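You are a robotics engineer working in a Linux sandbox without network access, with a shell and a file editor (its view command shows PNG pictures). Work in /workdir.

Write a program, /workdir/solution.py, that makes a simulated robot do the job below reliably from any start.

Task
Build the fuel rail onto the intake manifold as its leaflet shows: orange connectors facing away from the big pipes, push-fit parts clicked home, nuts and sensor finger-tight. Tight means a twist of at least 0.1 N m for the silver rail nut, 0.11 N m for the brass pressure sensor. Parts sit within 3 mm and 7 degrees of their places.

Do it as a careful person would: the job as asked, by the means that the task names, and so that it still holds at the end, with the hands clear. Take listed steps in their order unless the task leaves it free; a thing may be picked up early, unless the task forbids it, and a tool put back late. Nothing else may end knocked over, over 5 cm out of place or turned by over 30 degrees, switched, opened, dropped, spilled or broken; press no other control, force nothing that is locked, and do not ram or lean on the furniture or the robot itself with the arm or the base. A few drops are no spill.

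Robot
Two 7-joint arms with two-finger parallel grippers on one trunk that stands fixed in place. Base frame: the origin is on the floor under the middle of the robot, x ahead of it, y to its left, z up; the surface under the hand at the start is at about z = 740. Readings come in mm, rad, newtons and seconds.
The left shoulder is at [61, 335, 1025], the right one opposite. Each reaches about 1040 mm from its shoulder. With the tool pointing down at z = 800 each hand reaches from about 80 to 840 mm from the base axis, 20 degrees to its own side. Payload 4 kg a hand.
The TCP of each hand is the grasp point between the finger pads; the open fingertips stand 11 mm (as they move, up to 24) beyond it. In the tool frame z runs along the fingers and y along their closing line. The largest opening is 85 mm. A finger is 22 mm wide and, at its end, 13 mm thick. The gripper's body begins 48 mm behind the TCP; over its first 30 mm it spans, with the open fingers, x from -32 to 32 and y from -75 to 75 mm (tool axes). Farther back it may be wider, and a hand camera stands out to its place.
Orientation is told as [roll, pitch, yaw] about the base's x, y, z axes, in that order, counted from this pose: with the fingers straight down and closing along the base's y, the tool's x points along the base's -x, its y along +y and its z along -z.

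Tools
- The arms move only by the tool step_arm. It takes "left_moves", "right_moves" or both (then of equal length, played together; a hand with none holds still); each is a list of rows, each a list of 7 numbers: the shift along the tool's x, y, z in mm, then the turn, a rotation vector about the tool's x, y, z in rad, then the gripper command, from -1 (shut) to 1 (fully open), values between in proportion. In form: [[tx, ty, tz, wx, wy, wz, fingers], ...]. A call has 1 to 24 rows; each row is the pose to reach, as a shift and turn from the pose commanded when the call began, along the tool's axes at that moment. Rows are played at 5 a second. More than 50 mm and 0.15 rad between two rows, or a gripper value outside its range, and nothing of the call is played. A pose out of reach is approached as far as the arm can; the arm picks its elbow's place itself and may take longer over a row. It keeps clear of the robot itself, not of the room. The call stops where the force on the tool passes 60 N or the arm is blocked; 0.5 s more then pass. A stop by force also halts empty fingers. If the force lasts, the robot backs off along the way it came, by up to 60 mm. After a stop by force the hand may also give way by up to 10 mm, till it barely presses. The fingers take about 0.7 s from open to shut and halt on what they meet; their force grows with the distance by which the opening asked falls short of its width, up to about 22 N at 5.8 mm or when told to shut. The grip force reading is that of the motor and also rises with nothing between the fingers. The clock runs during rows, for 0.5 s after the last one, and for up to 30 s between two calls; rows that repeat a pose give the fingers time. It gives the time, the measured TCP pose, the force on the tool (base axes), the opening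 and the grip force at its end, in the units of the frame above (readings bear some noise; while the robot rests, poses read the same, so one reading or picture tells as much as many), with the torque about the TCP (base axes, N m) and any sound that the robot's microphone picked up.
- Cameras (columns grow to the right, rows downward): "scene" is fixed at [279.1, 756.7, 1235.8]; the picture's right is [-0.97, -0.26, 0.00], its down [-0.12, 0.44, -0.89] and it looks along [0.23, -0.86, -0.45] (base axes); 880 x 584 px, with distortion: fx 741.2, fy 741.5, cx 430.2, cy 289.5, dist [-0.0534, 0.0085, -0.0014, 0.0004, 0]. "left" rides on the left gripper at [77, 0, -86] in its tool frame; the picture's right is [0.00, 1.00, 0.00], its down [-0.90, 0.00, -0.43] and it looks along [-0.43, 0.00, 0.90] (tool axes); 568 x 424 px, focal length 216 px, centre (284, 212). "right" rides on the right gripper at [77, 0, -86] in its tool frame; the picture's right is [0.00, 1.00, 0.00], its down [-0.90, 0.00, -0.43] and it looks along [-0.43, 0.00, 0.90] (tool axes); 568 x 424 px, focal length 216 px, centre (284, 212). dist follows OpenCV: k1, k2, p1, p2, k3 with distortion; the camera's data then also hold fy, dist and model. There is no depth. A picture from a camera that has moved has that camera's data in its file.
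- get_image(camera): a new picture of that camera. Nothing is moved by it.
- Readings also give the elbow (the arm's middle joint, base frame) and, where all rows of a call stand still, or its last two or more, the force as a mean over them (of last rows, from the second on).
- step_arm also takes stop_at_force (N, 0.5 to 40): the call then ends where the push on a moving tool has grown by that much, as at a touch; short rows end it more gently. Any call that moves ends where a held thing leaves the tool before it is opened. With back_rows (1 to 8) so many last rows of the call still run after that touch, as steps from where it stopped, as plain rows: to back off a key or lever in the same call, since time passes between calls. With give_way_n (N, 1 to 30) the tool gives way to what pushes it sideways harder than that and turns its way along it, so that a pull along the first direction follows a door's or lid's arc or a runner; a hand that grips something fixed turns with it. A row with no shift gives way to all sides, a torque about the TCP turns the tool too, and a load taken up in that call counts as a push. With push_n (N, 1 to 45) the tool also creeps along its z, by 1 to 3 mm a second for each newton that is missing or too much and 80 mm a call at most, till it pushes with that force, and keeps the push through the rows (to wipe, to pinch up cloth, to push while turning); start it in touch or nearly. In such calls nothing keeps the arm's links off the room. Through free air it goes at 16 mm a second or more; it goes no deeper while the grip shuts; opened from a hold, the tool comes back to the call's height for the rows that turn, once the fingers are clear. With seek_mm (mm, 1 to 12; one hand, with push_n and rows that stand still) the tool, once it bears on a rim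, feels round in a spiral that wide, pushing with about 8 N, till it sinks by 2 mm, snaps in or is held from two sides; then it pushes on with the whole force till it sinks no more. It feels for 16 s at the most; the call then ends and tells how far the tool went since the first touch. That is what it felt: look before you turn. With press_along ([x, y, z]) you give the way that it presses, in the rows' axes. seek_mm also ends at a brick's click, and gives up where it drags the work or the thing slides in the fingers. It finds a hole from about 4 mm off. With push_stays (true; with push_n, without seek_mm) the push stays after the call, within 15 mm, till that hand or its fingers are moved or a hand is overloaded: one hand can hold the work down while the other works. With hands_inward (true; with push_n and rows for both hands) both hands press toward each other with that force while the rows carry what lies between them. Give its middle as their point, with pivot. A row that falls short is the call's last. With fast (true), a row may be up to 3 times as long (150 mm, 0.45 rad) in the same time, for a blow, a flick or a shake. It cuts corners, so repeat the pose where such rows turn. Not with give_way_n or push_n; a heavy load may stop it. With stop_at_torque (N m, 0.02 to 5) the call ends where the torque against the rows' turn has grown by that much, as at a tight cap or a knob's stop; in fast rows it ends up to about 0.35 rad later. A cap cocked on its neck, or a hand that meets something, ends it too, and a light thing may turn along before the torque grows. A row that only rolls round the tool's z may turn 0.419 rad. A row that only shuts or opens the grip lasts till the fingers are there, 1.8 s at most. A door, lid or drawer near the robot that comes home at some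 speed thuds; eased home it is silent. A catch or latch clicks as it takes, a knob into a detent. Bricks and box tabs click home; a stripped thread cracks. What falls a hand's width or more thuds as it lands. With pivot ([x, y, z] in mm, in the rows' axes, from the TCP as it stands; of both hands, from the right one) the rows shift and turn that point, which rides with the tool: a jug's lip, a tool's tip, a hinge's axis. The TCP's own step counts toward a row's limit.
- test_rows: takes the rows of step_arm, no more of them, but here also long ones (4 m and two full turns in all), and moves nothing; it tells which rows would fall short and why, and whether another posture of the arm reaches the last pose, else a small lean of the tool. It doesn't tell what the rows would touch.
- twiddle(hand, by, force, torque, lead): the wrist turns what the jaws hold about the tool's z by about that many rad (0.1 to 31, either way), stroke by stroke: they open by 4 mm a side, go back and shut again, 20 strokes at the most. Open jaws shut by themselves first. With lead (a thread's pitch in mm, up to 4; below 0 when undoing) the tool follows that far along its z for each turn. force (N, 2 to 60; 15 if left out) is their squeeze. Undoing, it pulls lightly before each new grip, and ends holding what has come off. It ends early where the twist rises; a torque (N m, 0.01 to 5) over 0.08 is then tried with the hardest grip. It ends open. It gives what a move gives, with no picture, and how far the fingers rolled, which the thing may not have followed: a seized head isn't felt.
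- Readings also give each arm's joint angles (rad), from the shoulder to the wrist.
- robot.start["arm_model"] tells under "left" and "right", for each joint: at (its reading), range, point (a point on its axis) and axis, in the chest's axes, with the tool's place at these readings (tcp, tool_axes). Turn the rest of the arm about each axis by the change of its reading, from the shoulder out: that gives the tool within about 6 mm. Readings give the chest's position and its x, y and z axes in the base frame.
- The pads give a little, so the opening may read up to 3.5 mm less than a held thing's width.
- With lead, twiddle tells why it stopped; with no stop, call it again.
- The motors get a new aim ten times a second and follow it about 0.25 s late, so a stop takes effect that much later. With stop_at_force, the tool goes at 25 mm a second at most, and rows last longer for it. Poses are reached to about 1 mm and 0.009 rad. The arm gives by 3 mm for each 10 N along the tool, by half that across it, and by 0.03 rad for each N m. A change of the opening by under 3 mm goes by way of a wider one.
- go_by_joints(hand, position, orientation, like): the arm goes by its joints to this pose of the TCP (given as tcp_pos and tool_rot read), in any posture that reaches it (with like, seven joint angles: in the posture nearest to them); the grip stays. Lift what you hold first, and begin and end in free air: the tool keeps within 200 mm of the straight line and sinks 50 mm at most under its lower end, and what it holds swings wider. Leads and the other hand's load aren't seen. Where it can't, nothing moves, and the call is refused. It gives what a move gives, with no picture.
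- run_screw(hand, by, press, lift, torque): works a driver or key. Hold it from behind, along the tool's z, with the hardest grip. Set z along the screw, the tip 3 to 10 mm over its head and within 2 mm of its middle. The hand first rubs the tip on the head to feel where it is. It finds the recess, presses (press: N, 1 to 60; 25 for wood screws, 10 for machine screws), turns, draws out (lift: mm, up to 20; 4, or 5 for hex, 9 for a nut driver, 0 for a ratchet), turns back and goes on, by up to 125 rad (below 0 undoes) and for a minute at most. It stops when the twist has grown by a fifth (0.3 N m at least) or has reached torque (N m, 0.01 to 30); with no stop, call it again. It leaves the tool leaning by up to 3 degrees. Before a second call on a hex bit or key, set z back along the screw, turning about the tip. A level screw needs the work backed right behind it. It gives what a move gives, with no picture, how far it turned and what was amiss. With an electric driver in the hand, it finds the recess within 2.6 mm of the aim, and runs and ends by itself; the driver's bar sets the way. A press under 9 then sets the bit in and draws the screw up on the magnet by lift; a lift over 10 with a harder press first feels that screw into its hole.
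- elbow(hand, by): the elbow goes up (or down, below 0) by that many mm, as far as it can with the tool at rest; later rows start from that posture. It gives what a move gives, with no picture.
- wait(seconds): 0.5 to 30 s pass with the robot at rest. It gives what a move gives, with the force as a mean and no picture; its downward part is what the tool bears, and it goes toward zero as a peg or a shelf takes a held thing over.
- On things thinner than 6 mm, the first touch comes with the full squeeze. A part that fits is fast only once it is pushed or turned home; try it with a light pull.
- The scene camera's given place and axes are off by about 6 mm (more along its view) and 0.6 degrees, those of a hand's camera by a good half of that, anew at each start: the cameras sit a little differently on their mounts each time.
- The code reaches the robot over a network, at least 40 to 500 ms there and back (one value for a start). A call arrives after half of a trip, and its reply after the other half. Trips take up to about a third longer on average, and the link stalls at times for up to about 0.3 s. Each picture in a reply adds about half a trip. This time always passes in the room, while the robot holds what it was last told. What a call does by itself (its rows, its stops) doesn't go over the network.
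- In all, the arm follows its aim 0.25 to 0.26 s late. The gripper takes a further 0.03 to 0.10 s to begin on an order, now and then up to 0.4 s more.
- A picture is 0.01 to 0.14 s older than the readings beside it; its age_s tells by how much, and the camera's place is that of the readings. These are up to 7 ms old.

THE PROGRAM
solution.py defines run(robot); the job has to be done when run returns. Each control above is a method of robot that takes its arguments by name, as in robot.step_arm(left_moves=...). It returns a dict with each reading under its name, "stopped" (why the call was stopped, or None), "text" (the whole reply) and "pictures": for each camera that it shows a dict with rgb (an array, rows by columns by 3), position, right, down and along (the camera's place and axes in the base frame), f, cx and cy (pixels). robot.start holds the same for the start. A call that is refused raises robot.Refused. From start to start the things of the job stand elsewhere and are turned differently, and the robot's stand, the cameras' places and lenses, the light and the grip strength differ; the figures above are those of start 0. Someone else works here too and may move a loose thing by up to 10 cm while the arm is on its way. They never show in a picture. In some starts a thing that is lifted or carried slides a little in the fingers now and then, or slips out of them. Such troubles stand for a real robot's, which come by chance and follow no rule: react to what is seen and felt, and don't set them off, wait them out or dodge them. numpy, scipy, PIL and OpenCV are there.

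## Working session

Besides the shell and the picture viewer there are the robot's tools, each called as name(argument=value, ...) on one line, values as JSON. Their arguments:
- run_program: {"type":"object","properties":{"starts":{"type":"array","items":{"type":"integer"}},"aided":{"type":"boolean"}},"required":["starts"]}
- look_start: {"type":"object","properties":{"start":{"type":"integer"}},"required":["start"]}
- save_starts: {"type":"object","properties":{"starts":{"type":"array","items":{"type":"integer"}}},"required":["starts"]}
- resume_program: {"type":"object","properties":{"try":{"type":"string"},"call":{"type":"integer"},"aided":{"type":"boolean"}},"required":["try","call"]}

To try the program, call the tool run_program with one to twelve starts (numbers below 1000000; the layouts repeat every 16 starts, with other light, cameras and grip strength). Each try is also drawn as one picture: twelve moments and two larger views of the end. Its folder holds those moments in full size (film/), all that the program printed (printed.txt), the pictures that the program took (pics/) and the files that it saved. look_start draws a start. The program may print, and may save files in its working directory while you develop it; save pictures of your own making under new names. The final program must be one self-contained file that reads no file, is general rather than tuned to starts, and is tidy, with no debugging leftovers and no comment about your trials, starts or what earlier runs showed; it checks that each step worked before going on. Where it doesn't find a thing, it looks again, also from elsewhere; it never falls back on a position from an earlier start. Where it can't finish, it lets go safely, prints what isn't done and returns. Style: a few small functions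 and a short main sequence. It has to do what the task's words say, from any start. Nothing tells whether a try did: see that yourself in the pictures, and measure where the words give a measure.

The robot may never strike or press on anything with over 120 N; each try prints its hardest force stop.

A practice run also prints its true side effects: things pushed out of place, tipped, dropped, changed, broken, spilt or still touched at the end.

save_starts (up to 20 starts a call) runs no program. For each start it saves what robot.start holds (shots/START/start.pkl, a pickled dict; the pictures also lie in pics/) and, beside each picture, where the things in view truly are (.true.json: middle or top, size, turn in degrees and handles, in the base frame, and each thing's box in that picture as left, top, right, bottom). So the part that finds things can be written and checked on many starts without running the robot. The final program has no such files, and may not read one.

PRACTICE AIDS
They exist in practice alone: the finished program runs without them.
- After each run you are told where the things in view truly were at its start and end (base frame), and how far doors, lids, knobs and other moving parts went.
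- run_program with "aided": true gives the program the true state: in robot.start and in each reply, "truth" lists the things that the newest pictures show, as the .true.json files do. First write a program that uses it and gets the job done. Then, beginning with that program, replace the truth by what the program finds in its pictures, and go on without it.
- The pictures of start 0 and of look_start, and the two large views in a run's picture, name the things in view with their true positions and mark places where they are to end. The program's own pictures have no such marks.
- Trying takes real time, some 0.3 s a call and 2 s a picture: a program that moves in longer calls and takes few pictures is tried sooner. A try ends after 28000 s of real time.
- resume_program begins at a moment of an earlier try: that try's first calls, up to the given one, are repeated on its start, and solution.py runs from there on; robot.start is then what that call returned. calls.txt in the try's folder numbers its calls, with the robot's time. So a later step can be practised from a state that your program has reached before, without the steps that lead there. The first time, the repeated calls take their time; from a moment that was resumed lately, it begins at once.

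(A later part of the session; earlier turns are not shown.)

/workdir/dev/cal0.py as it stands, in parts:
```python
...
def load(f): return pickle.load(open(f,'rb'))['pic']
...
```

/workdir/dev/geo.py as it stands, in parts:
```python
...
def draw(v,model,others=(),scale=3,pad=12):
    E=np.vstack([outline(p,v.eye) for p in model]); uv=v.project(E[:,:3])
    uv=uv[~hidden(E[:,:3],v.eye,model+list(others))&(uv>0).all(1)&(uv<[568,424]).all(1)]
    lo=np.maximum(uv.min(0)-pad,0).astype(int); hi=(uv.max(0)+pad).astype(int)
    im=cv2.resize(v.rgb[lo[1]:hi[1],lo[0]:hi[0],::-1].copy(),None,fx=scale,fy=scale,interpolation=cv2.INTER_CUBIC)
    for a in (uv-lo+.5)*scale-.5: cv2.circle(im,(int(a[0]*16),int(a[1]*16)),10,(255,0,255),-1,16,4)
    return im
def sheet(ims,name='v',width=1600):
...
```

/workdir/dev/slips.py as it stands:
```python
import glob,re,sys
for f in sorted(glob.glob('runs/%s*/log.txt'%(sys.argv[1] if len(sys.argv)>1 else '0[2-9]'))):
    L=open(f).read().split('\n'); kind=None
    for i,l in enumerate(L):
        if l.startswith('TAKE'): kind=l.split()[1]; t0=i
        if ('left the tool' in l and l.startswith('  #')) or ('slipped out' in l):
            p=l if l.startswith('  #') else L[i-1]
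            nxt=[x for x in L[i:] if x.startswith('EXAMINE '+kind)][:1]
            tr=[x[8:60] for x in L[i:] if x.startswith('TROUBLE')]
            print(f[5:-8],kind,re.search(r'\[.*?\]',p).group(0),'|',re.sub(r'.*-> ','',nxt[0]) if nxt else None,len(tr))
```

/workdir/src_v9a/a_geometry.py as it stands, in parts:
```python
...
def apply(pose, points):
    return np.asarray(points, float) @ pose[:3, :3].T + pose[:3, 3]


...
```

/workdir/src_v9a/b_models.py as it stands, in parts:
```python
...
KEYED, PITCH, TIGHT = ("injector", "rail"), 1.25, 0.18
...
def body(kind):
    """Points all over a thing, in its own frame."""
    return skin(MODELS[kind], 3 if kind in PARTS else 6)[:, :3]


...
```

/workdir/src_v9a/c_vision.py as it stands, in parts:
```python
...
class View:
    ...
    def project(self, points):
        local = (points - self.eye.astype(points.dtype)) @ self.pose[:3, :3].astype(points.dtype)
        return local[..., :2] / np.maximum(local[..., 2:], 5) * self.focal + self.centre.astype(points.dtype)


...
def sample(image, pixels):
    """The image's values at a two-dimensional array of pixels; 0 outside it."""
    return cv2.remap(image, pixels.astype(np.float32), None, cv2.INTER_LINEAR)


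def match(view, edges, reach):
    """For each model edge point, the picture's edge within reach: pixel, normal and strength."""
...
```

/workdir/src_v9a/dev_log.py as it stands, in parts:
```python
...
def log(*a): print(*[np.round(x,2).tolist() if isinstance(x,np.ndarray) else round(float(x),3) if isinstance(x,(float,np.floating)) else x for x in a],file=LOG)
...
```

```bash
cd /workdir
cat > dev/dsum.py <<'E'
import sys,re
for s in sys.argv[1:]:
    print('=====',s); prev=set(); line=''
    for l in open(f'/workdir/runs/029_start{s}/log.txt',errors='ignore'):
        l=l.strip(); w=l.split(' ')[0]
        if w=='CYCLE':
            print(line); m=re.match(r'CYCLE (\w+) \[(.*?)\] tilt (\S+) yaw \S+ (\S+) ?(\w*)',l); line=f"{m[1]}({' '.join(str(round(float(v))) for v in m[2].split())} t{float(m[3]):.0f}){m[5][:1]}"; 
        elif w=='DROPPED': line+=' drop'
        elif w=='TROUBLE' and 'purpose' not in l: line+=' !'+l[8:50]
        elif w=='NOWAY': line+=' NOWAY'
        elif w=='CRASH': line+=' CRASH'
        elif w=='SURVEY': cur=set(); old=prev; prev=cur
        elif w=='MISSED':
            m=re.match(r'MISSED (\w+) \[.*?\] (\S+) \[(.*?)\]',l); p=[float(v) for v in m[3].split(',')]; key=(m[1],*(round(v/15) for v in p)); cur.add(key)
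            if key not in old: line+=f" MISS:{m[1]}({' '.join('%d'%v for v in p)} t{m[2]})"
        elif w=='LANDED':
            m=re.match(r'LANDED (\w+) \[(.*?)\] tilt (\S+)',l); line+=f" L:{m[1]}({' '.join(str(round(float(v))) for v in m[2].split())} t{float(m[3]):.0f})"
    print(line)
E
python3 dev/dsum.py 8 9 12 13 14 15 | cut -c1-200; python3 dev/slips.py | tail -30
```

```text
===== 8

rail(190 2 34 t0) drop MISS:rail(139 -49 68 t174) L:rail(150 -34 72 t174)
rail(150 -34 72 t174)
rail(225 -24 23 t36)
grommet(-49 -110 0 t0) drop MISS:grommet(136 -191 29 t0) L:grommet(182 -274 0 t0)
grommet(182 -274 0 t0)h NOWAY
rail(230 -60 21 t0) drop MISS:rail(132 -85 54 t105) L:grommet(-8 -385 0 t0)
grommet(26 14 0 t0) drop L:rail(170 -83 20 t125) L:grommet(150 -220 7 t0) L:grommet(183 -274 0 t0)
rail(170 -83 20 t125)h NOWAY
nut(272 -95 0 t0) drop MISS:nut(154 -7 9 t93)
injector(-23 267 8 t89) drop MISS:rail(156 -83 33 t126) MISS:injector(32 147 20 t115)
cap(-89 -119 0 t0) drop L:rail(170 -83 20 t129) L:cap(122 -202 14 t88) L:grommet(-7 -385 0 t0)
cap(122 -202 14 t88)h NOWAY
spacer(-60 130 0 t0) drop L:spacer(-41 128 0 t0) L:grommet(183 -274 0 t0) L:nut(232 -356 87 t88)
nut(232 -356 87 t88)h NOWAY
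nut(-84 -204 0 t0) drop MISS:nut(95 48 124 t0)
grommet(-110 182 0 t0) drop MISS:rail(156 -83 33 t126) MISS:grommet(89 9 15 t0)
sensor(-119 -47 0 t0) drop L:rail(170 -83 20 t125) L:sensor(128 -24 23 t100) L:grommet(183 -274 0 t0) L:nut(232 -356 87 t89)
sensor(128 -24 23 t100)h drop MISS:rail(156 -83 33 t126) MISS:sensor(-221 -18 -682 t90) L:sensor(-16 -407 6 t61)
===== 9

rail(190 3 33 t0) drop L:rail(176 -3 34 t158)
rail(176 -3 34 t158)
rail(230 0 28 t155)
rail(227 -1 23 t36) NOWAY
injector(-17 -33 8 t90) drop L:injector(-128 -157 8 t89)
injector(-128 -157 8 t89) drop MISS:injector(-271 -142 -686 t3)
grommet(127 207 0 t0) drop MISS:grommet(83 137 30 t16) MISS:injector(-271 -145 -686 t2) L:grommet(-7 -385 0 t0)
nut(-47 -183 0 t0) drop L:grommet(81 137 28 t18)
grommet(81 137 28 t18)h !the fingers did not shut on the grommet L:injector(86 -57 10 t91)
injector(86 -57 10 t91)h !no injector lies where one was seen
grommet(80 136 26 t22) !no grommet lies where one was seen MISS:grommet(82 136 28 t0)
grommet(-52 -91 0 t0) drop MISS:grommet(87 -150 31 t30) MISS:injector(-270 -158 -686 t3) MISS:injector(-270 -159 -686 t3) L:grommet(-4 -323 0 t0)
grommet(-4 -323 0 t0) !the fingers met something beside the gromm L:grommet(-7 -390 0 t0)
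grommet(-7 -390 0 t0) !the fingers met something beside the gromm L:grommet(90 -153 28 t29)
grommet(90 -153 28 t29)h drop MISS:grommet(89 -150 31 t41) L:grommet(-4 -322 0 t0)
===== 12

sensor(9 -153 0 t0) drop
cap(-122 -281 0 t0) drop L:cap(-91 -280 7 t86)
rail(190 2 33 t1) drop MISS:rail(91 -14 69 t17)
grommet(-96 208 0 t0) drop MISS:grommet(84 85 16 t90) L:grommet(184 -274 0 t0)
grommet(184 -274 0 t0)h NOWAY
nut(-54 -29 0 t0) drop L:nut(-50 -22 8 t97)
grommet(25 55 0 t0) drop MISS:rail(92 -15 66 t17)
nut(-79 -121 0 t0) drop L:nut(-40 -118 0 t0)
spacer(-33 -140 0 t0) drop L:spacer(43 -126 8 t90)
spacer(43 -126 8 t90)h drop L:spacer(-84 -110 8 t90)
injector(103 168 12 t93) !the fingers met something beside the injec MISS:rail(103 -12 65 t17) MISS:grommet(99 89 16 t90)
injector(-45 260 8 t90) drop L:rail(87 -10 56 t15) L:injector(-37 254 8 t90) L:grommet(183 -274 0 t0)
rail(87 -10 56 t15) drop MISS:rail(103 -10 105 t17)
injector(-115 -50 7 t89) drop L:injector(-77 -38 7 t89) L:grommet(184 -274 0 t0) L:nut(206 -277 9 t97)
nut(206 -277 9 t97)h NOWAY
grommet(-67 41 0 t0) drop MISS:rail(120 -46 95 t14) MISS:grommet(106 54 16 t90) L:grommet(72 -155 0 t0)
===== 13

grommet(-21 248 0 t0) drop L:grommet(67 61 27 t0)
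grommet(67 61 27 t0)h !no grommet lies where one was seen MISS:grommet(68 61 30 t17) L:grommet(184 -273 0 t0)
grommet(184 -273 0 t0)h NOWAY
nut(-78 159 0 t0) drop L:nut(-118 396 7 t64)
rail(190 3 33 t0) drop L:grommet(67 61 28 t0) L:nut(-7 47 27 t0)
grommet(67 61 28 t0)h !no grommet lies where one was seen MISS:grommet(68 61 30 t17) L:nut(-118 392 7 t64) L:grommet(185 -272 0 t0)
rail(189 3 34 t0) drop MISS:rail(87 13 68 t17) L:nut(-118 378 7 t64)
damper(-114 106 1 t0) drop L:damper(-43 102 12 t80) L:nut(-118 247 8 t65)
cap(158 -152 7 t86) drop L:cap(42 -88 14 t116) L:nut(-7 47 27 t0)
cap(42 -88 14 t116)h NOWAY
grommet(-32 -171 0 t0) drop MISS:grommet(23 67 9 t90)
injector(-75 12 8 t90) drop L:injector(-79 -60 8 t89) L:grommet(23 75 8 t90) L:nut(-118 398 7 t64) L:grommet(185 -273 0 t0)
grommet(23 75 8 t90)h NOWAY
nut(-118 398 7 t64) !no nut lies where one was seen MISS:grommet(23 67 9 t90) L:nut(-7 47 27 t0)
nut(-7 47 27 t0)h drop L:rail(72 14 58 t16) L:grommet(22 60 7 t83) L:grommet(184 -272 0 t0)
rail(72 14 58 t16) drop MISS:rail(89 13 98 t22) L:nut(-118 388 7 t64)
injector(-168 40 8 t89) drop MISS:grommet(23 67 9 t90) L:damper(-84 83 13 t80) L:nut(-37 85 11 t180) L:injector(-46 60 7 t89)
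injector(-46 60 7 t89)h NOWAY
spacer(-82 -169 0 t0) drop L:spacer(-41 -167 0 t0) L:grommet(23 75 9 t90) L:grommet(184 -273 0 t0)
===== 14

rail(190 3 34 t1) drop L:rail(57 26 38 t104)
rail(57 26 38 t104) NOWAY
spacer(-98 63 0 t0) drop L:spacer(103 106 66 t0)
spacer(103 106 66 t0)h drop L:spacer(185 -76 14 t90)
spacer(185 -76 14 t90)h drop
cap(86 -210 0 t0) drop
injector(-56 -69 9 t89) drop L:injector(-7 -71 38 t116)
injector(-7 -71 38 t116)h drop L:injector(-19 -101 9 t90)
injector(-127 234 9 t90) drop L:injector(-104 270 8 t89)
grommet(-70 -12 0 t0) NOWAY
spacer(-67 -207 0 t0) drop L:spacer(-41 -198 8 t90)
spacer(-41 -198 8 t90) drop
cap(271 127 0 t0) drop
grommet(11 247 1 t0) NOWAY
damper(-98 127 1 t0) drop L:damper(33 116 33 t180)
damper(33 116 33 t180)h NOWAY
cap(85 -211 0 t0) drop L:cap(-65 64 7 t86)
===== 15

injector(24 248 8 t90) NOWAY
rail(271 -54 21 t0) drop L:rail(242 -33 21 t0)
rail(242 -33 21 t0) drop MISS:rail(173 6 49 t117)
injector(-30 36 4 t71) drop L:injector(-41 -60 7 t89) L:sensor(-63 -140 15 t100)
nut(29 -132 0 t0) drop L:nut(25 -113 0 t0)
nut(25 -113 0 t0)h !the fingers met something beside the nut
injector(-114 275 8 t90) drop L:injector(-54 292 8 t90)
spacer(161 250 0 t0) drop L:spacer(115 69 65 t0)
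spacer(115 69 65 t0)h drop
nut(25 -113 0 t0) !the fingers met something beside the nut
injector(-41 -60 8 t89) drop
damper(-78 -234 1 t0) drop L:damper(40 -28 33 t180)
grommet(-75 -6 0 t0) drop MISS:grommet(91 -173 31 t20) L:grommet(-4 -322 0 t0)
cap(25 -172 0 t0) drop MISS:grommet(92 -172 28 t0) L:cap(45 -216 7 t86) L:grommet(92 -171 27 t0)
grommet(92 -171 27 t0)h !the fingers did not shut on the grommet
020_start0 rail [613.2 4.5 899.4] | [624.0 2.5 773.3] tilt 0.4 yaw -89.7 0.677 1
020_start2 rail [628.9 28.9 975.0] | None 4
021_start16 injector [436.7 157.0 823.0] | [496.7 200.9 747.6] tilt 89.4 yaw 177.4 0.696 3
021_start18 injector [350.3 245.9 796.8] | [308.7 1.6 746.6] tilt 88.6 yaw -3.3 0.675 7
025_start35 spacer [585.5 198.9 926.3] | [436.7 225.5 747.9] tilt 88.4 yaw 45.6 0.573 2
025_start37 injector [600.9 292.8 796.3] | [405.5 -19.2 748.1] tilt 89.7 yaw -90.6 0.661 2
026_start55 nut [559.6 -57.8 902.9] | [523.6 -149.0 739.7] tilt 0.0 yaw -92.2 0.665 1
026_start56 injector [374.4 179.1 822.0] | [512.2 196.7 754.6] tilt 0.4 yaw 93.7 0.547 11
026_start58 injector [387.6 159.1 795.0] | [450.4 287.8 747.3] tilt 88.7 yaw 90.5 0.587 1
027_start51 injector [484.7 260.5 825.6] | [374.6 259.8 749.5] tilt 90.0 yaw 173.3 0.734 2
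027_start51 injector [370.2 194.6 797.4] | [403.7 159.8 748.9] tilt 90.4 yaw -98.5 0.745 1
027_start53 spacer [430.3 75.1 923.9] | [335.5 90.7 747.4] tilt 89.8 yaw 65.4 0.752 2
027_start61 grommet [503.2 64.7 820.2] | [339.1 -118.4 739.4] tilt 0.0 yaw -84.7 0.703 10
027_start61 injector [317.5 29.2 807.6] | [458.8 362.0 747.0] tilt 89.6 yaw 40.5 0.487 8
027_start63 rail [671.0 -93.4 827.4] | None 8
028_start73 grommet [562.5 257.3 802.2] | [563.2 256.2 739.9] tilt 0.0 yaw 14.4 0.865 5
028_start73 damper [350.4 8.1 799.8] | [347.5 -20.4 750.7] tilt 78.2 yaw 103.2 0.573 1
028_start79 rail [667.3 -30.7 970.1] | None 8
028_start88 grommet [369.2 138.2 910.6] | [411.0 114.0 739.8] tilt 0.0 yaw 29.6 0.488 8
029_start0 damper [395.3 144.3 818.5] | None 3
029_start14 injector [314.5 -158.3 824.0] | [258.7 184.8 747.4] tilt 89.8 yaw 39.3 0.641 7
029_start15 grommet [527.6 -171.9 800.0] | None 1
```

```bash
cd /workdir; nproc; free -g | head -2; cat dev/sv.py dev/f4.py dev/lib.py dev/edit.py; cat dev/r3.py; ls runs/029_start0 | head -30; ls runs/029_start*/s*.pkl | wc -l
```

```text
2
               total        used        free      shared  buff/cache   available
Mem:               3           0           3           0           0           3
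exec(open('/workdir/dev/lib.py').read())
def P(x,y,z,deg): return frame((x,y,z),(0,0,np.radians(deg)))
def surveys(run):
    """(view numbers, bench pose, manifold pose) of each survey in a run's log"""
    out=[]; looks=[]; bench=None
    for l in open('/workdir/runs/%s/log.txt'%run):
        m=re.match(r'  #(\d+) look',l)
        if m: looks.append(int(m[1]))
        g=lambda: (lambda m:P(*map(float,m[1].split()),float(m[2])))(re.search(r'\[([-\d. ]*)\] tilt \S+ yaw (\S+)',l))
        if l.startswith('CALIBRATED'): bench=g()
        if l.startswith('SURVEY'): out.append((looks[-12:],bench,g()))
    return out
def views_of(run,ns): return [load('/workdir/runs/%s/v%04d.pkl'%(run,n)) for n in ns]
class FakeArm(Arm):
    def __init__(s,side):
        s.side,s.sign=side,1 if side=='left' else -1
        s.shoulder=np.array([60,335*s.sign,1025]); s.home=s.pose=s.aim=tool((380,490*s.sign,1060),0); s.heard=''
def mkbench(pose,man,fitted=()):
    B=Bench.__new__(Bench); B.arms=[FakeArm('left'),FakeArm('right')]; B.pose,B.manifold,B.loose,B.failed_grasps,B.reliefs=pose,man,[],[],{}
    B.fitted=[Thing(k,frame(p)) for k in fitted for p in STEPS[k].seats]
    return B
exec(open('/workdir/dev/sv.py').read())
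run=sys.argv[1]
for k in map(int,sys.argv[3:]):
    ns,bench,man=surveys(run)[k]; vs=views_of(run,ns); t0=time.time()
    B=mkbench(bench,man,[x for x in sys.argv[2].split(',') if x in STEPS])
    if 'g3' in sys.argv[2]: B.fitted+=[Thing('grommet',frame(p)) for p in STEPS['grommet'].seats[1:]]
    B.set_fingers=lambda *a:None; it=iter([vs,[]]); B.look_from=lambda *a:next(it)
    B.survey(); print('%.0f s'%(time.time()-t0))
import sys,glob,re,pickle,json,time,os
os.environ['OMP_NUM_THREADS']='1'
SRC=sorted(f for f in glob.glob('/workdir/src/[a-y]_*.py'))
for f in SRC: exec(compile(open(f).read(),f,'exec'))
def log(*a): print(*[np.round(x,2).tolist() if isinstance(x,np.ndarray) else round(float(x),3) if isinstance(x,(float,np.floating)) else x for x in a])
def pstr(T): return '[%.1f %.1f %.1f] tilt %.1f yaw %.1f'%(*T[:3,3],np.degrees(tilt(T)),np.degrees(np.arctan2(T[1,0],T[0,0])))
def load(f,mount=None):
    d=pickle.load(open(f,'rb')); v=View(d['pic'],d['mount'] if mount is None else mount,placed(hand_model(d['w']),d['pose'])); v.name=f[-9:-4]; v.tool=d['pose']; v.side=d['side']; v.w=d['w']; return v
def survey(s):
    d=glob.glob('/workdir/runs/009_start%d'%s)+glob.glob('/workdir/runs/010_start%d'%s); d=d[0]
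    fs=sorted(glob.glob(d+'/v*.pkl')); M={}
    for f in fs:
        p=pickle.load(open(f,'rb')); M[p['side']]=p['mount']
    vs=[load(f,M[pickle.load(open(f,'rb'))['side']]) for f in fs]
    l=[x for x in open(d+'/log.txt') if x.startswith('mount')][-1]
    b=list(map(float,re.findall(r'\[([^\]]*)\] tilt',l)[0].split()))
    return vs,frame(b)
def truth(s):
    seen={}
    for c in ['scene','left','right']:
        for t in json.load(open(f'/workdir/shots/{s}/pics/000_{c}.true.json'))['things']: seen[(t['name'],tuple(t['centre']))]=t
    return list(seen.values())
def draw(v,items,sc=2,box=None):
    im=cv2.resize(np.ascontiguousarray(v.rgb[:,:,::-1]),None,fx=sc,fy=sc,interpolation=cv2.INTER_CUBIC)
    for pieces in items:
        e=np.vstack([outline(p,v.eye) for p in pieces])[:,:3]; e=e[~hidden(e,v.eye,pieces)]
        for u in (v.project(e)+.5)*sc-.5:
            if abs(u).max()<5000: cv2.circle(im,tuple((u*16).round().astype(int)),10,(255,0,255),-1,cv2.LINE_AA,4)
    if box is not None:
        c,r=box; c=(v.project(np.array(c,float))*sc).astype(int); r=int(r*sc)
        im=cv2.getRectSubPix(im,(2*r,2*r),(float(c[0]),float(c[1])))
    cv2.putText(im,getattr(v,'name',''),(3,12),0,0.45,(0,255,255),1)
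    return im
def sheet(ims,cols,name='s'):
    H=max(i.shape[0] for i in ims);W=max(i.shape[1] for i in ims)
    ims=[np.pad(i,((0,H-i.shape[0]),(0,W-i.shape[1]),(0,0))) for i in ims]
    while len(ims)%cols: ims.append(ims[0]*0)
    cv2.imwrite('/workdir/pics/'+name+'.png',np.vstack([np.hstack(ims[i:i+cols]) for i in range(0,len(ims),cols)]))
def sub(f,*pairs):
    s=open('/workdir/src/'+f).read()
    for a,b in zip(pairs[::2],pairs[1::2]):
        assert s.count(a)==1,(f,a,s.count(a)); s=s.replace(a,b)
    open('/workdir/src/'+f,'w').write(s)
def between(f,a,b):
    s=open('/workdir/src/'+f).read(); i=s.index(a); return s[i:s.index(b,i)] if b else s[i:]
exec(open('/workdir/dev/r1.py').read().split("if __name__")[0])
rng=np.random.default_rng(int(sys.argv[1])); n=0
roll=lambda p:np.degrees(np.arctan2(p[2,1],p[2,2]))
while n<int(sys.argv[2]):
    bench=P(rng.choice([335,385,435,485]),rng.choice([-50,0,50,100]),739.5,0)
    flip=rng.random()<.3
    man=bench@P((125 if flip else 85)+rng.uniform(-12,12),rng.uniform(-30,30),.5,(90 if flip else -90)+rng.uniform(-7,7))
    r=TOPPLED_ROLLS[n%3]; turn=frame(turn=(r,0,0)); h=-apply(turn,body('rail'))[:,2].min()
    rail=bench@P(rng.uniform(160,275),rng.uniform(-60,60),h+rng.choice([0,4]),rng.choice([-90,90])+rng.uniform(-8,8))@turn
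    B=setup(bench,man,rail); th=B.loose[0]
    if clearance(apply(rail,body('rail')),B.obstacles(th))<0 or clearance(apply(man,body('manifold')),placed(FIXTURES,bench))<0: continue
    n+=1; t0=time.time(); r=route(B,th); p=th.pose; out=[]
    for m in r: out.append(mstr(p,m._replace()).split(' ->')[0]+' -> '+pstr(inv(bench)@m.goal).split(' tilt')[0]+' roll %.0f yaw %.0f'%(roll(m.goal),np.degrees(np.arctan2(m.goal[1,0],m.goal[0,0])))); p=m.goal
    print(bench[:2,3],int(flip),pstr(inv(bench)@rail),'roll %.0f'%roll(rail),out or 'NONE','%.0fs'%(time.time()-t0),flush=True)
calls.txt
film
film.png
joints.txt
log.txt
pics
printed.txt
s0053.pkl
s0095.pkl
s0137.pkl
s0180.pkl
s0221.pkl
s0263.pkl
s0304.pkl
s0346.pkl
s0384.pkl
s0429.pkl
s0479.pkl
s0521.pkl
s0562.pkl
s0604.pkl
s0649.pkl
solution.py
v0005.pkl
v0007.pkl
v0009.pkl
v0012.pkl
v0014.pkl
v0016.pkl
v0019.pkl
184
```

```bash
cd /workdir; python3 dev/dsum.py 2 | cut -c1-200; cat dev/v.py; cat src/dev_log.py; cat mk.sh final.sh
```

```text
===== 2

grommet(-100 77 0 t0) drop MISS:grommet(75 -145 29 t0)
rail(251 34 21 t0) drop MISS:rail(161 19 71 t88) L:grommet(187 -268 6 t46)
grommet(187 -268 6 t46)h NOWAY
nut(-123 -127 1 t0) drop
nut(-61 -168 0 t0) drop L:grommet(76 -144 28 t0)
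grommet(76 -144 28 t0)h !no grommet lies where one was seen L:grommet(185 -272 0 t0)
injector(-56 274 9 t90) drop L:injector(-19 304 8 t89)
injector(29 218 9 t90) drop L:injector(-39 121 9 t90) L:spacer(-60 141 9 t90)
injector(49 184 9 t89) drop L:injector(40 135 8 t90) L:grommet(76 -144 28 t0)
injector(40 135 8 t90)h drop L:injector(-38 11 8 t89)
nut(-58 -170 0 t0) drop MISS:nut(110 95 124 t0)
cap(56 -248 0 t0) drop L:cap(89 -209 6 t72)
spacer(-61 141 9 t90) drop L:damper(-50 121 7 t62) L:nut(-117 -341 7 t63) L:nut(206 -276 10 t110)
nut(206 -276 10 t110)h NOWAY
grommet(-122 265 0 t0) drop L:grommet(-29 216 8 t82) L:nut(-118 -179 8 t65)
grommet(-29 216 8 t82)h drop L:grommet(-51 225 9 t90)
injector(-19 304 8 t89) drop L:injector(-72 -178 8 t89) L:nut(-117 -180 8 t65)
exec(open('/workdir/dev/lib.py').read())
# v.py run scale cols n[@half] ... : crops round the fingertips (or @x,y,z,half)
d=glob.glob('/workdir/runs/'+sys.argv[1]+'*')[0]; sc=float(sys.argv[2]); ims=[]
for a in sys.argv[4:]:
    n,_,c=a.partition('@'); v=load(d+'/v%04d.pkl'%int(n)); c=list(map(float,c.split(','))) if c else None
    ims.append(draw(v,[],sc,None if not c else (apply(v.tool,(0,0,35)) if len(c)==1 else c[:3],c[-1])))
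sheet(ims,int(sys.argv[3]))
import pickle, time
J7=[0]; LOG=open('log.txt','w',buffering=1); JOINTS=open('joints.txt','w',buffering=1); CALLS=[0]; TAG=['']
def log(*a): print(*[np.round(x,2).tolist() if isinstance(x,np.ndarray) else round(float(x),3) if isinstance(x,(float,np.floating)) else x for x in a],file=LOG)
def pstr(T): return '[%.1f %.1f %.1f] tilt %.1f yaw %.1f'%(*T[:3,3],np.degrees(tilt(T)),np.degrees(np.arctan2(T[1,0],T[0,0])))
def log_reply(s,r):
    k=s.side+'_'; CALLS[0]+=1
    ex={a:b for a,b in r.items() if not(a.startswith(('stopped in','left_','right_','chest')) or 'joints allow' in a or a in('text','pictures','truth','t','arm_model')) and b is not None}
    t=tool_terms(s.pose)
    log('  #%d'%(CALLS[0]-2),s.side[0],r['t'],'[%.1f %.1f %.1f] h%.2f'%tuple(t[:4]),'l%.2f,%.2f'%tuple(t[4:]) if norm(t[4:])>.015 else '','w',s.width,'F',r[k+'contact_force'],*(('M',r[k+'moment']) if J7[0] else ('Mz',r[k+'moment'][2])),ex or '')
    print(CALLS[0]-2,s.sign,*s.pose[:3].ravel().round(3),*r[k+'joint angles'],*r[k+'elbow'],file=JOINTS)
def log_view(s,pic):
    CALLS[0]+=1
    pickle.dump(dict(pic=pic,pose=s.pose,w=s.width,mount=s.mount,side=s.side),open('v%04d.pkl'%(CALLS[0]-2),'wb'))
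    log('  #%d'%(CALLS[0]-2),'look',s.side[0])
#!/bin/bash
# mk.sh extra.py... : dev build of solution.py
cat src/[a-y]_*.py src/dev_log.py "$@" > solution.py; python3 -m py_compile solution.py && rm -rf __pycache__
#!/bin/bash
# final.sh: the program without my logging
cat src/[a-y]_*.py | grep -v '#DEV' > ${1:-solution.py}; python3 -m py_compile ${1:-solution.py} && rm -rf __pycache__ /tmp/__pycache__
```

```bash
cd /workdir; cat > dev/st.py <<'E'
exec(open('/workdir/dev/sv.py').read())
def states(s): return sorted(glob.glob('/workdir/runs/029_start%d/s0*.pkl'%s))
def state(s,k):
    f=states(s)[k]; d=pickle.load(open(f,'rb')); n=int(f[-8:-4])
    fs=[g for g in sorted(glob.glob('/workdir/runs/029_start%d/v*.pkl'%s)) if int(g[-8:-4])<=n][-12:]
    d['files']=fs; return d
def vws(d): return [load(f) for f in d['files']]
mid=lambda t:(lambda p:(p.min(0)+p.max(0))/2)(apply(t[1],body(t[0])))
def errors(loose,d):
    miss=[(k,c,tl) for k,c,tl in d['truth'] if c[2]>700 and all(t[0]!=k or norm(mid(t)-c)>(12 if k in KEYED else 6) for t in loose)]
    false=[t for t in loose if all(t[0]!=k or norm(mid(t)-c)>12 for k,c,_ in d['truth'])]
    return miss,false
E
cat > dev/st1.py <<'E'
exec(open('/workdir/dev/st.py').read())
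cases=[]
for s in (0,1,2,3,5,6,8,9,12,13,14,15):
    seen=[]
    for k in range(len(states(s))):
        d=state(s,k); miss,_=errors(d['loose'],d)
        for m in miss:
            if all(o[0]!=m[0] or norm(np.subtract(o[1],m[1]))>4 or abs(o[2]-m[2])>8 for o in seen):
                seen.append(m); cases.append((s,k,*m)); print(len(cases)-1,s,k,m[0],'man',apply(inv(d['man']),m[1]).round(),'bench',apply(inv(d['pose']),m[1]).round(),m[2])
pickle.dump(cases,open('/workdir/dev/cases.pkl','wb'))
E
python3 dev/st1.py
```

```text
0 0 3 grommet man [-144.   -1.   28.] bench [ 87. 144.  28.] 0
1 0 6 rail man [-0. 20. 99.] bench [109.   1.  99.] 17
2 0 8 rail man [ 1. 20. 66.] bench [ 92. -41.  65.] 17
3 0 8 grommet man [-144.    1.   29.] bench [42. 97. 29.] 1
4 0 9 grommet man [-145.    1.   29.] bench [43. 91. 29.] 0
5 0 11 rail man [  0.  20. 103.] bench [ 87. -49. 103.] 20
6 1 1 grommet man [47. -1. 28.] bench [ 70. -44.  27.] 0
7 1 7 nut man [ 97.  34. 123.] bench [105. -93. 122.] 0
8 2 1 grommet man [144.   0.  29.] bench [  75. -145.   29.] 0
9 2 2 rail man [-19.  85.  71.] bench [161.  19.  71.] 88
10 2 10 nut man [-96.  34. 124.] bench [110.  95. 124.] 0
11 3 9 grommet man [-135.  -45.    9.] bench [ 27. 137.  10.] 90
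12 5 8 grommet man [144.  -0.  28.] bench [  71. -142.   28.] 0
13 5 10 rail man [ -1.  19. 102.] bench [ 90.   3. 102.] 17
14 5 12 spacer man [ 96.  32. 132.] bench [103. -93. 132.] 8
15 5 16 injector man [-142.  -95.   11.] bench [-24. 144.  11.] 69
16 6 1 rail man [-40. -23.  81.] bench [138. -39.  81.] 106
17 6 2 grommet man [  7. -33.  10.] bench [153.   7.  10.] 90
18 6 2 cap man [ -58. -162.   10.] bench [273. -73.  10.] 0
19 6 6 rail man [-28. -35.  54.] bench [151. -29.  54.] 17
20 8 1 rail man [-2. -7. 68.] bench [139. -49.  68.] 174
21 8 3 grommet man [-144.    0.   29.] bench [ 136. -191.   29.] 0
22 8 4 rail man [-38.   1.  54.] bench [132. -85.  54.] 105
23 8 4 grommet man [-144.    2.   31.] bench [ 134. -191.   32.] 26
24 8 6 nut man [ 40. -24.   8.] bench [154.  -7.   9.] 93
25 8 7 rail man [-36. -23.  33.] bench [156. -83.  33.] 126
26 8 7 injector man [197.  94.  20.] bench [ 32. 147.  20.] 115
27 8 10 nut man [ 96.  34. 123.] bench [ 95.  48. 124.] 0
28 8 11 grommet man [57. 41. 15.] bench [89.  9. 15.] 0
29 9 6 grommet man [-144.    1.   30.] bench [ 83. 137.  30.] 16
30 9 10 grommet man [-143.   -0.   28.] bench [ 82. 136.  28.] 0
31 9 11 grommet man [143.  -1.  31.] bench [  87. -150.   31.] 30
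32 9 14 grommet man [143.   1.  31.] bench [  89. -150.   31.] 41
33 12 3 rail man [-0. 19. 70.] bench [ 91. -14.  69.] 17
34 12 4 grommet man [-99.  11.  17.] bench [84. 85. 16.] 90
35 12 10 rail man [ 1. 19. 65.] bench [103. -12.  65.] 17
36 12 10 grommet man [-100.    9.   16.] bench [99. 89. 16.] 90
37 12 12 rail man [ -1.  19. 106.] bench [103. -10. 105.] 17
38 12 14 rail man [ 1. 19. 96.] bench [120. -46.  95.] 14
39 12 14 grommet man [-100.    9.   17.] bench [106.  54.  16.] 90
40 13 2 grommet man [-49.  -0.  31.] bench [68. 61. 30.] 17
41 13 6 rail man [-1. 19. 69.] bench [87. 13. 68.] 17
42 13 6 grommet man [-48.  -0.  29.] bench [68. 60. 28.] 0
43 13 9 grommet man [-54. -45.  10.] bench [23. 67.  9.] 90
44 13 13 rail man [-1. 17. 99.] bench [89. 13. 98.] 22
45 13 13 grommet man [-48.  -0.  29.] bench [73. 61. 28.] 0
46 15 2 rail man [-31.  90.  50.] bench [173.   6.  49.] 117
47 15 5 rail man [-27.  90.  51.] bench [174.   2.  50.] 121
48 15 12 grommet man [144.  -1.  31.] bench [  91. -173.   31.] 20
49 15 13 grommet man [143.   0.  28.] bench [  92. -172.   28.] 0
```

```bash
cd /workdir; cat > dev/st2.py <<'E'
exec(open('/workdir/dev/st.py').read())
cases=pickle.load(open('/workdir/dev/cases.pkl','rb')); ims=[]; n=int(sys.argv[1]); half=float(sys.argv[2]); sc=float(sys.argv[3]); cols=int(sys.argv[4])
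for i in map(int,sys.argv[5:]):
    s,k,kind,c,tl=cases[i]; d=state(s,k); vs=vws(d); c=np.array(c,float)
    vs=[v for v in vs if sample(v.clear,v.project(c[None])[None])[0,0]]; vs.sort(key=lambda v:norm(v.eye-c))
    for v in vs[:n]: v.name='%d %s'%(i,kind); ims.append(draw(v,[],sc,(c,half)))
sheet(ims,cols)
E
python3 dev/st2.py 3 32 3 9 0 7 11 17 15 24 26 28 31 32 34 43 23 40 14
```

```text
(no output)
```

View /workdir/pics/s.png

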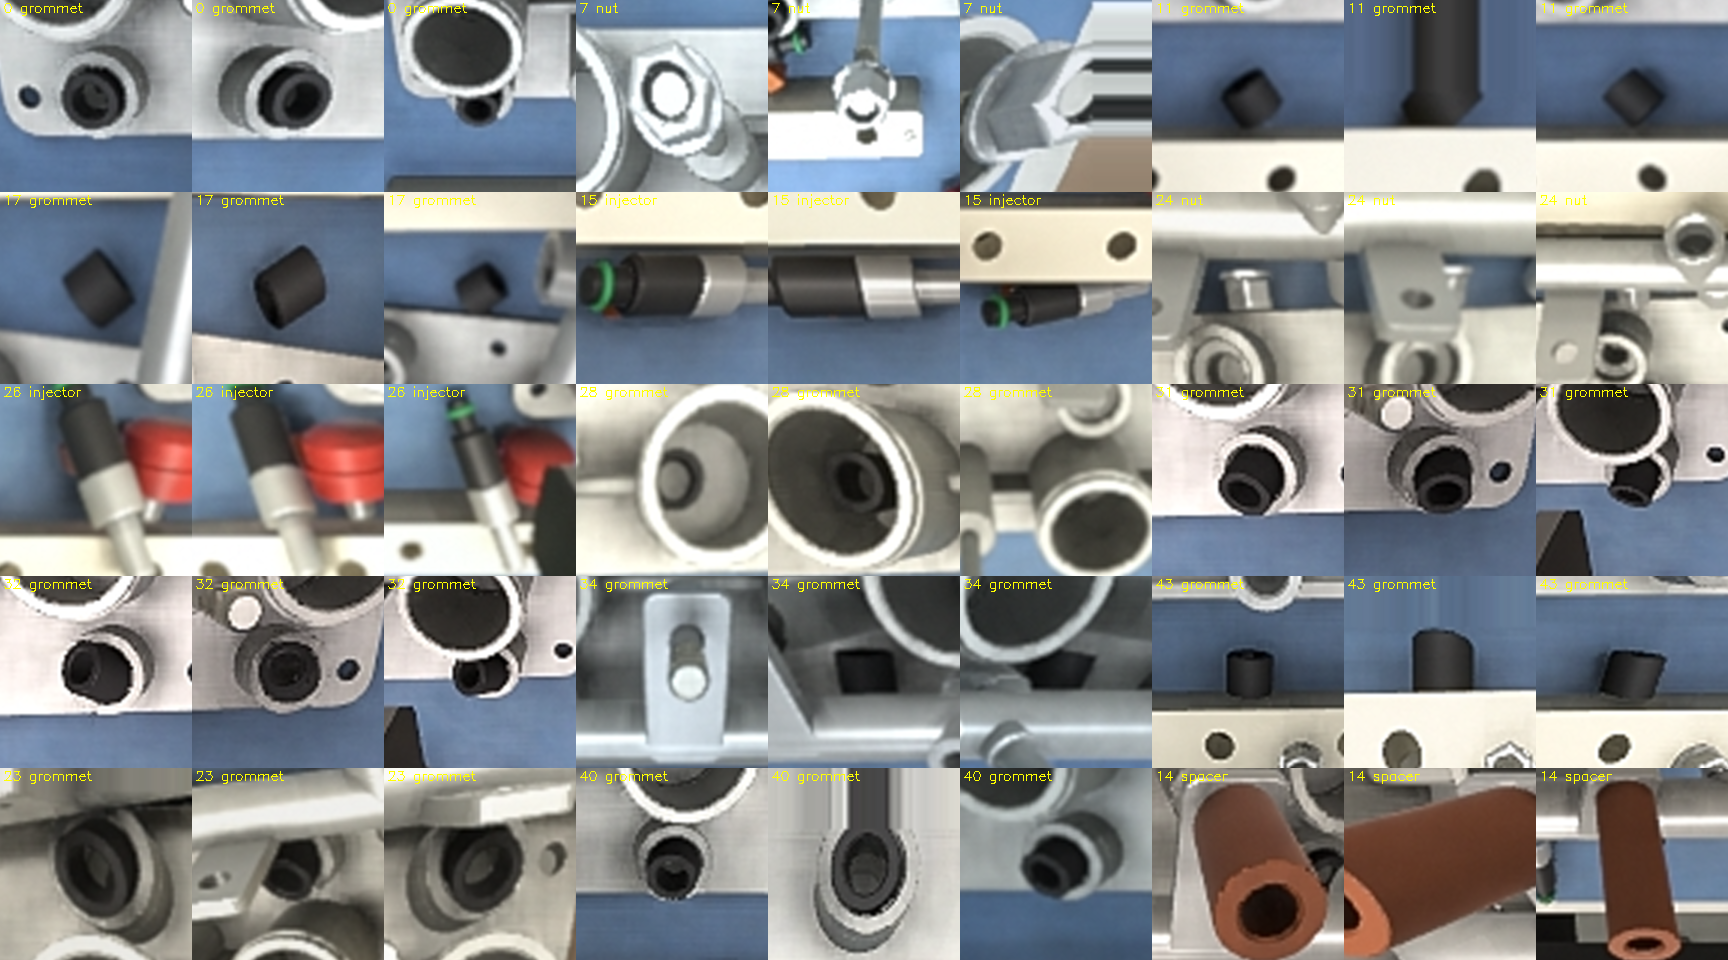

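```bash
cd /workdir; python3 dev/st2.py 2 150 1 6 1 5 9 13 16 19 20 22 25 38 46 33; grep -ah "^CHECK" runs/028_start*/log.txt | awk '{k=$2; f=$(NF-1); n[k]++; s[k]+=f; if(!(k in m)||f<m[k])m[k]=f} END{for(k in n)print k,n[k],s[k]/n[k],m[k]}'; grep -ah "^  found" runs/028_start*/log.txt | awk '{k=$2; f=$3; n[k]++; s[k]+=f; if(!(k in m)||f<m[k])m[k]=f} END{for(k in n)print "found",k,n[k],s[k]/n[k],m[k]}';  grep -ah "^EXAMINE" runs/028_start*/log.txt runs/027_start*/log.txt| awk '{k=$2; f=$NF; n[k]++; s[k]+=f; if(f<.45)l[k]=l[k]" "f} END{for(k in n)print "ex",k,n[k],s[k]/n[k],l[k]}'
```

```text
spacer 24 0.561917 0.33
cap 21 0.572476 0.0
nut 20 0.3742 0.305
damper 10 0.5688 0.426
rail 10 0.583 0.481
sensor 10 0.4867 0.36
injector 46 0.469783 0.286
grommet 47 0.564234 0.417
found spacer 24 0.644208 0.426
found cap 80 0.719725 0.509
found nut 71 0.729239 0.542
found damper 38 0.538579 0.344
found sensor 40 0.510025 0.4
found injector 107 0.599607 0.341
found grommet 63 0.749905 0.403
ex spacer 50 0.67674  0.387 0.433
ex cap 45 0.675644 
ex nut 42 0.622976 
ex damper 30 0.5508  0.026
ex rail 24 0.700583 
ex sensor 25 0.4488  0.442 0.447 0.371 0.0 0.34 0.4 0.381 0.313 0.411 0.424 0.001 0.349
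ex injector 242 0.593938  0.347 0.403 0.397 0.421 0.447 0.434 0.442 0.446 0.446 0.44 0.429 0.003 0.406
ex grommet 110 0.709564  0.0 0.154 0.386 0.396 0.0 0.418 0.285
```

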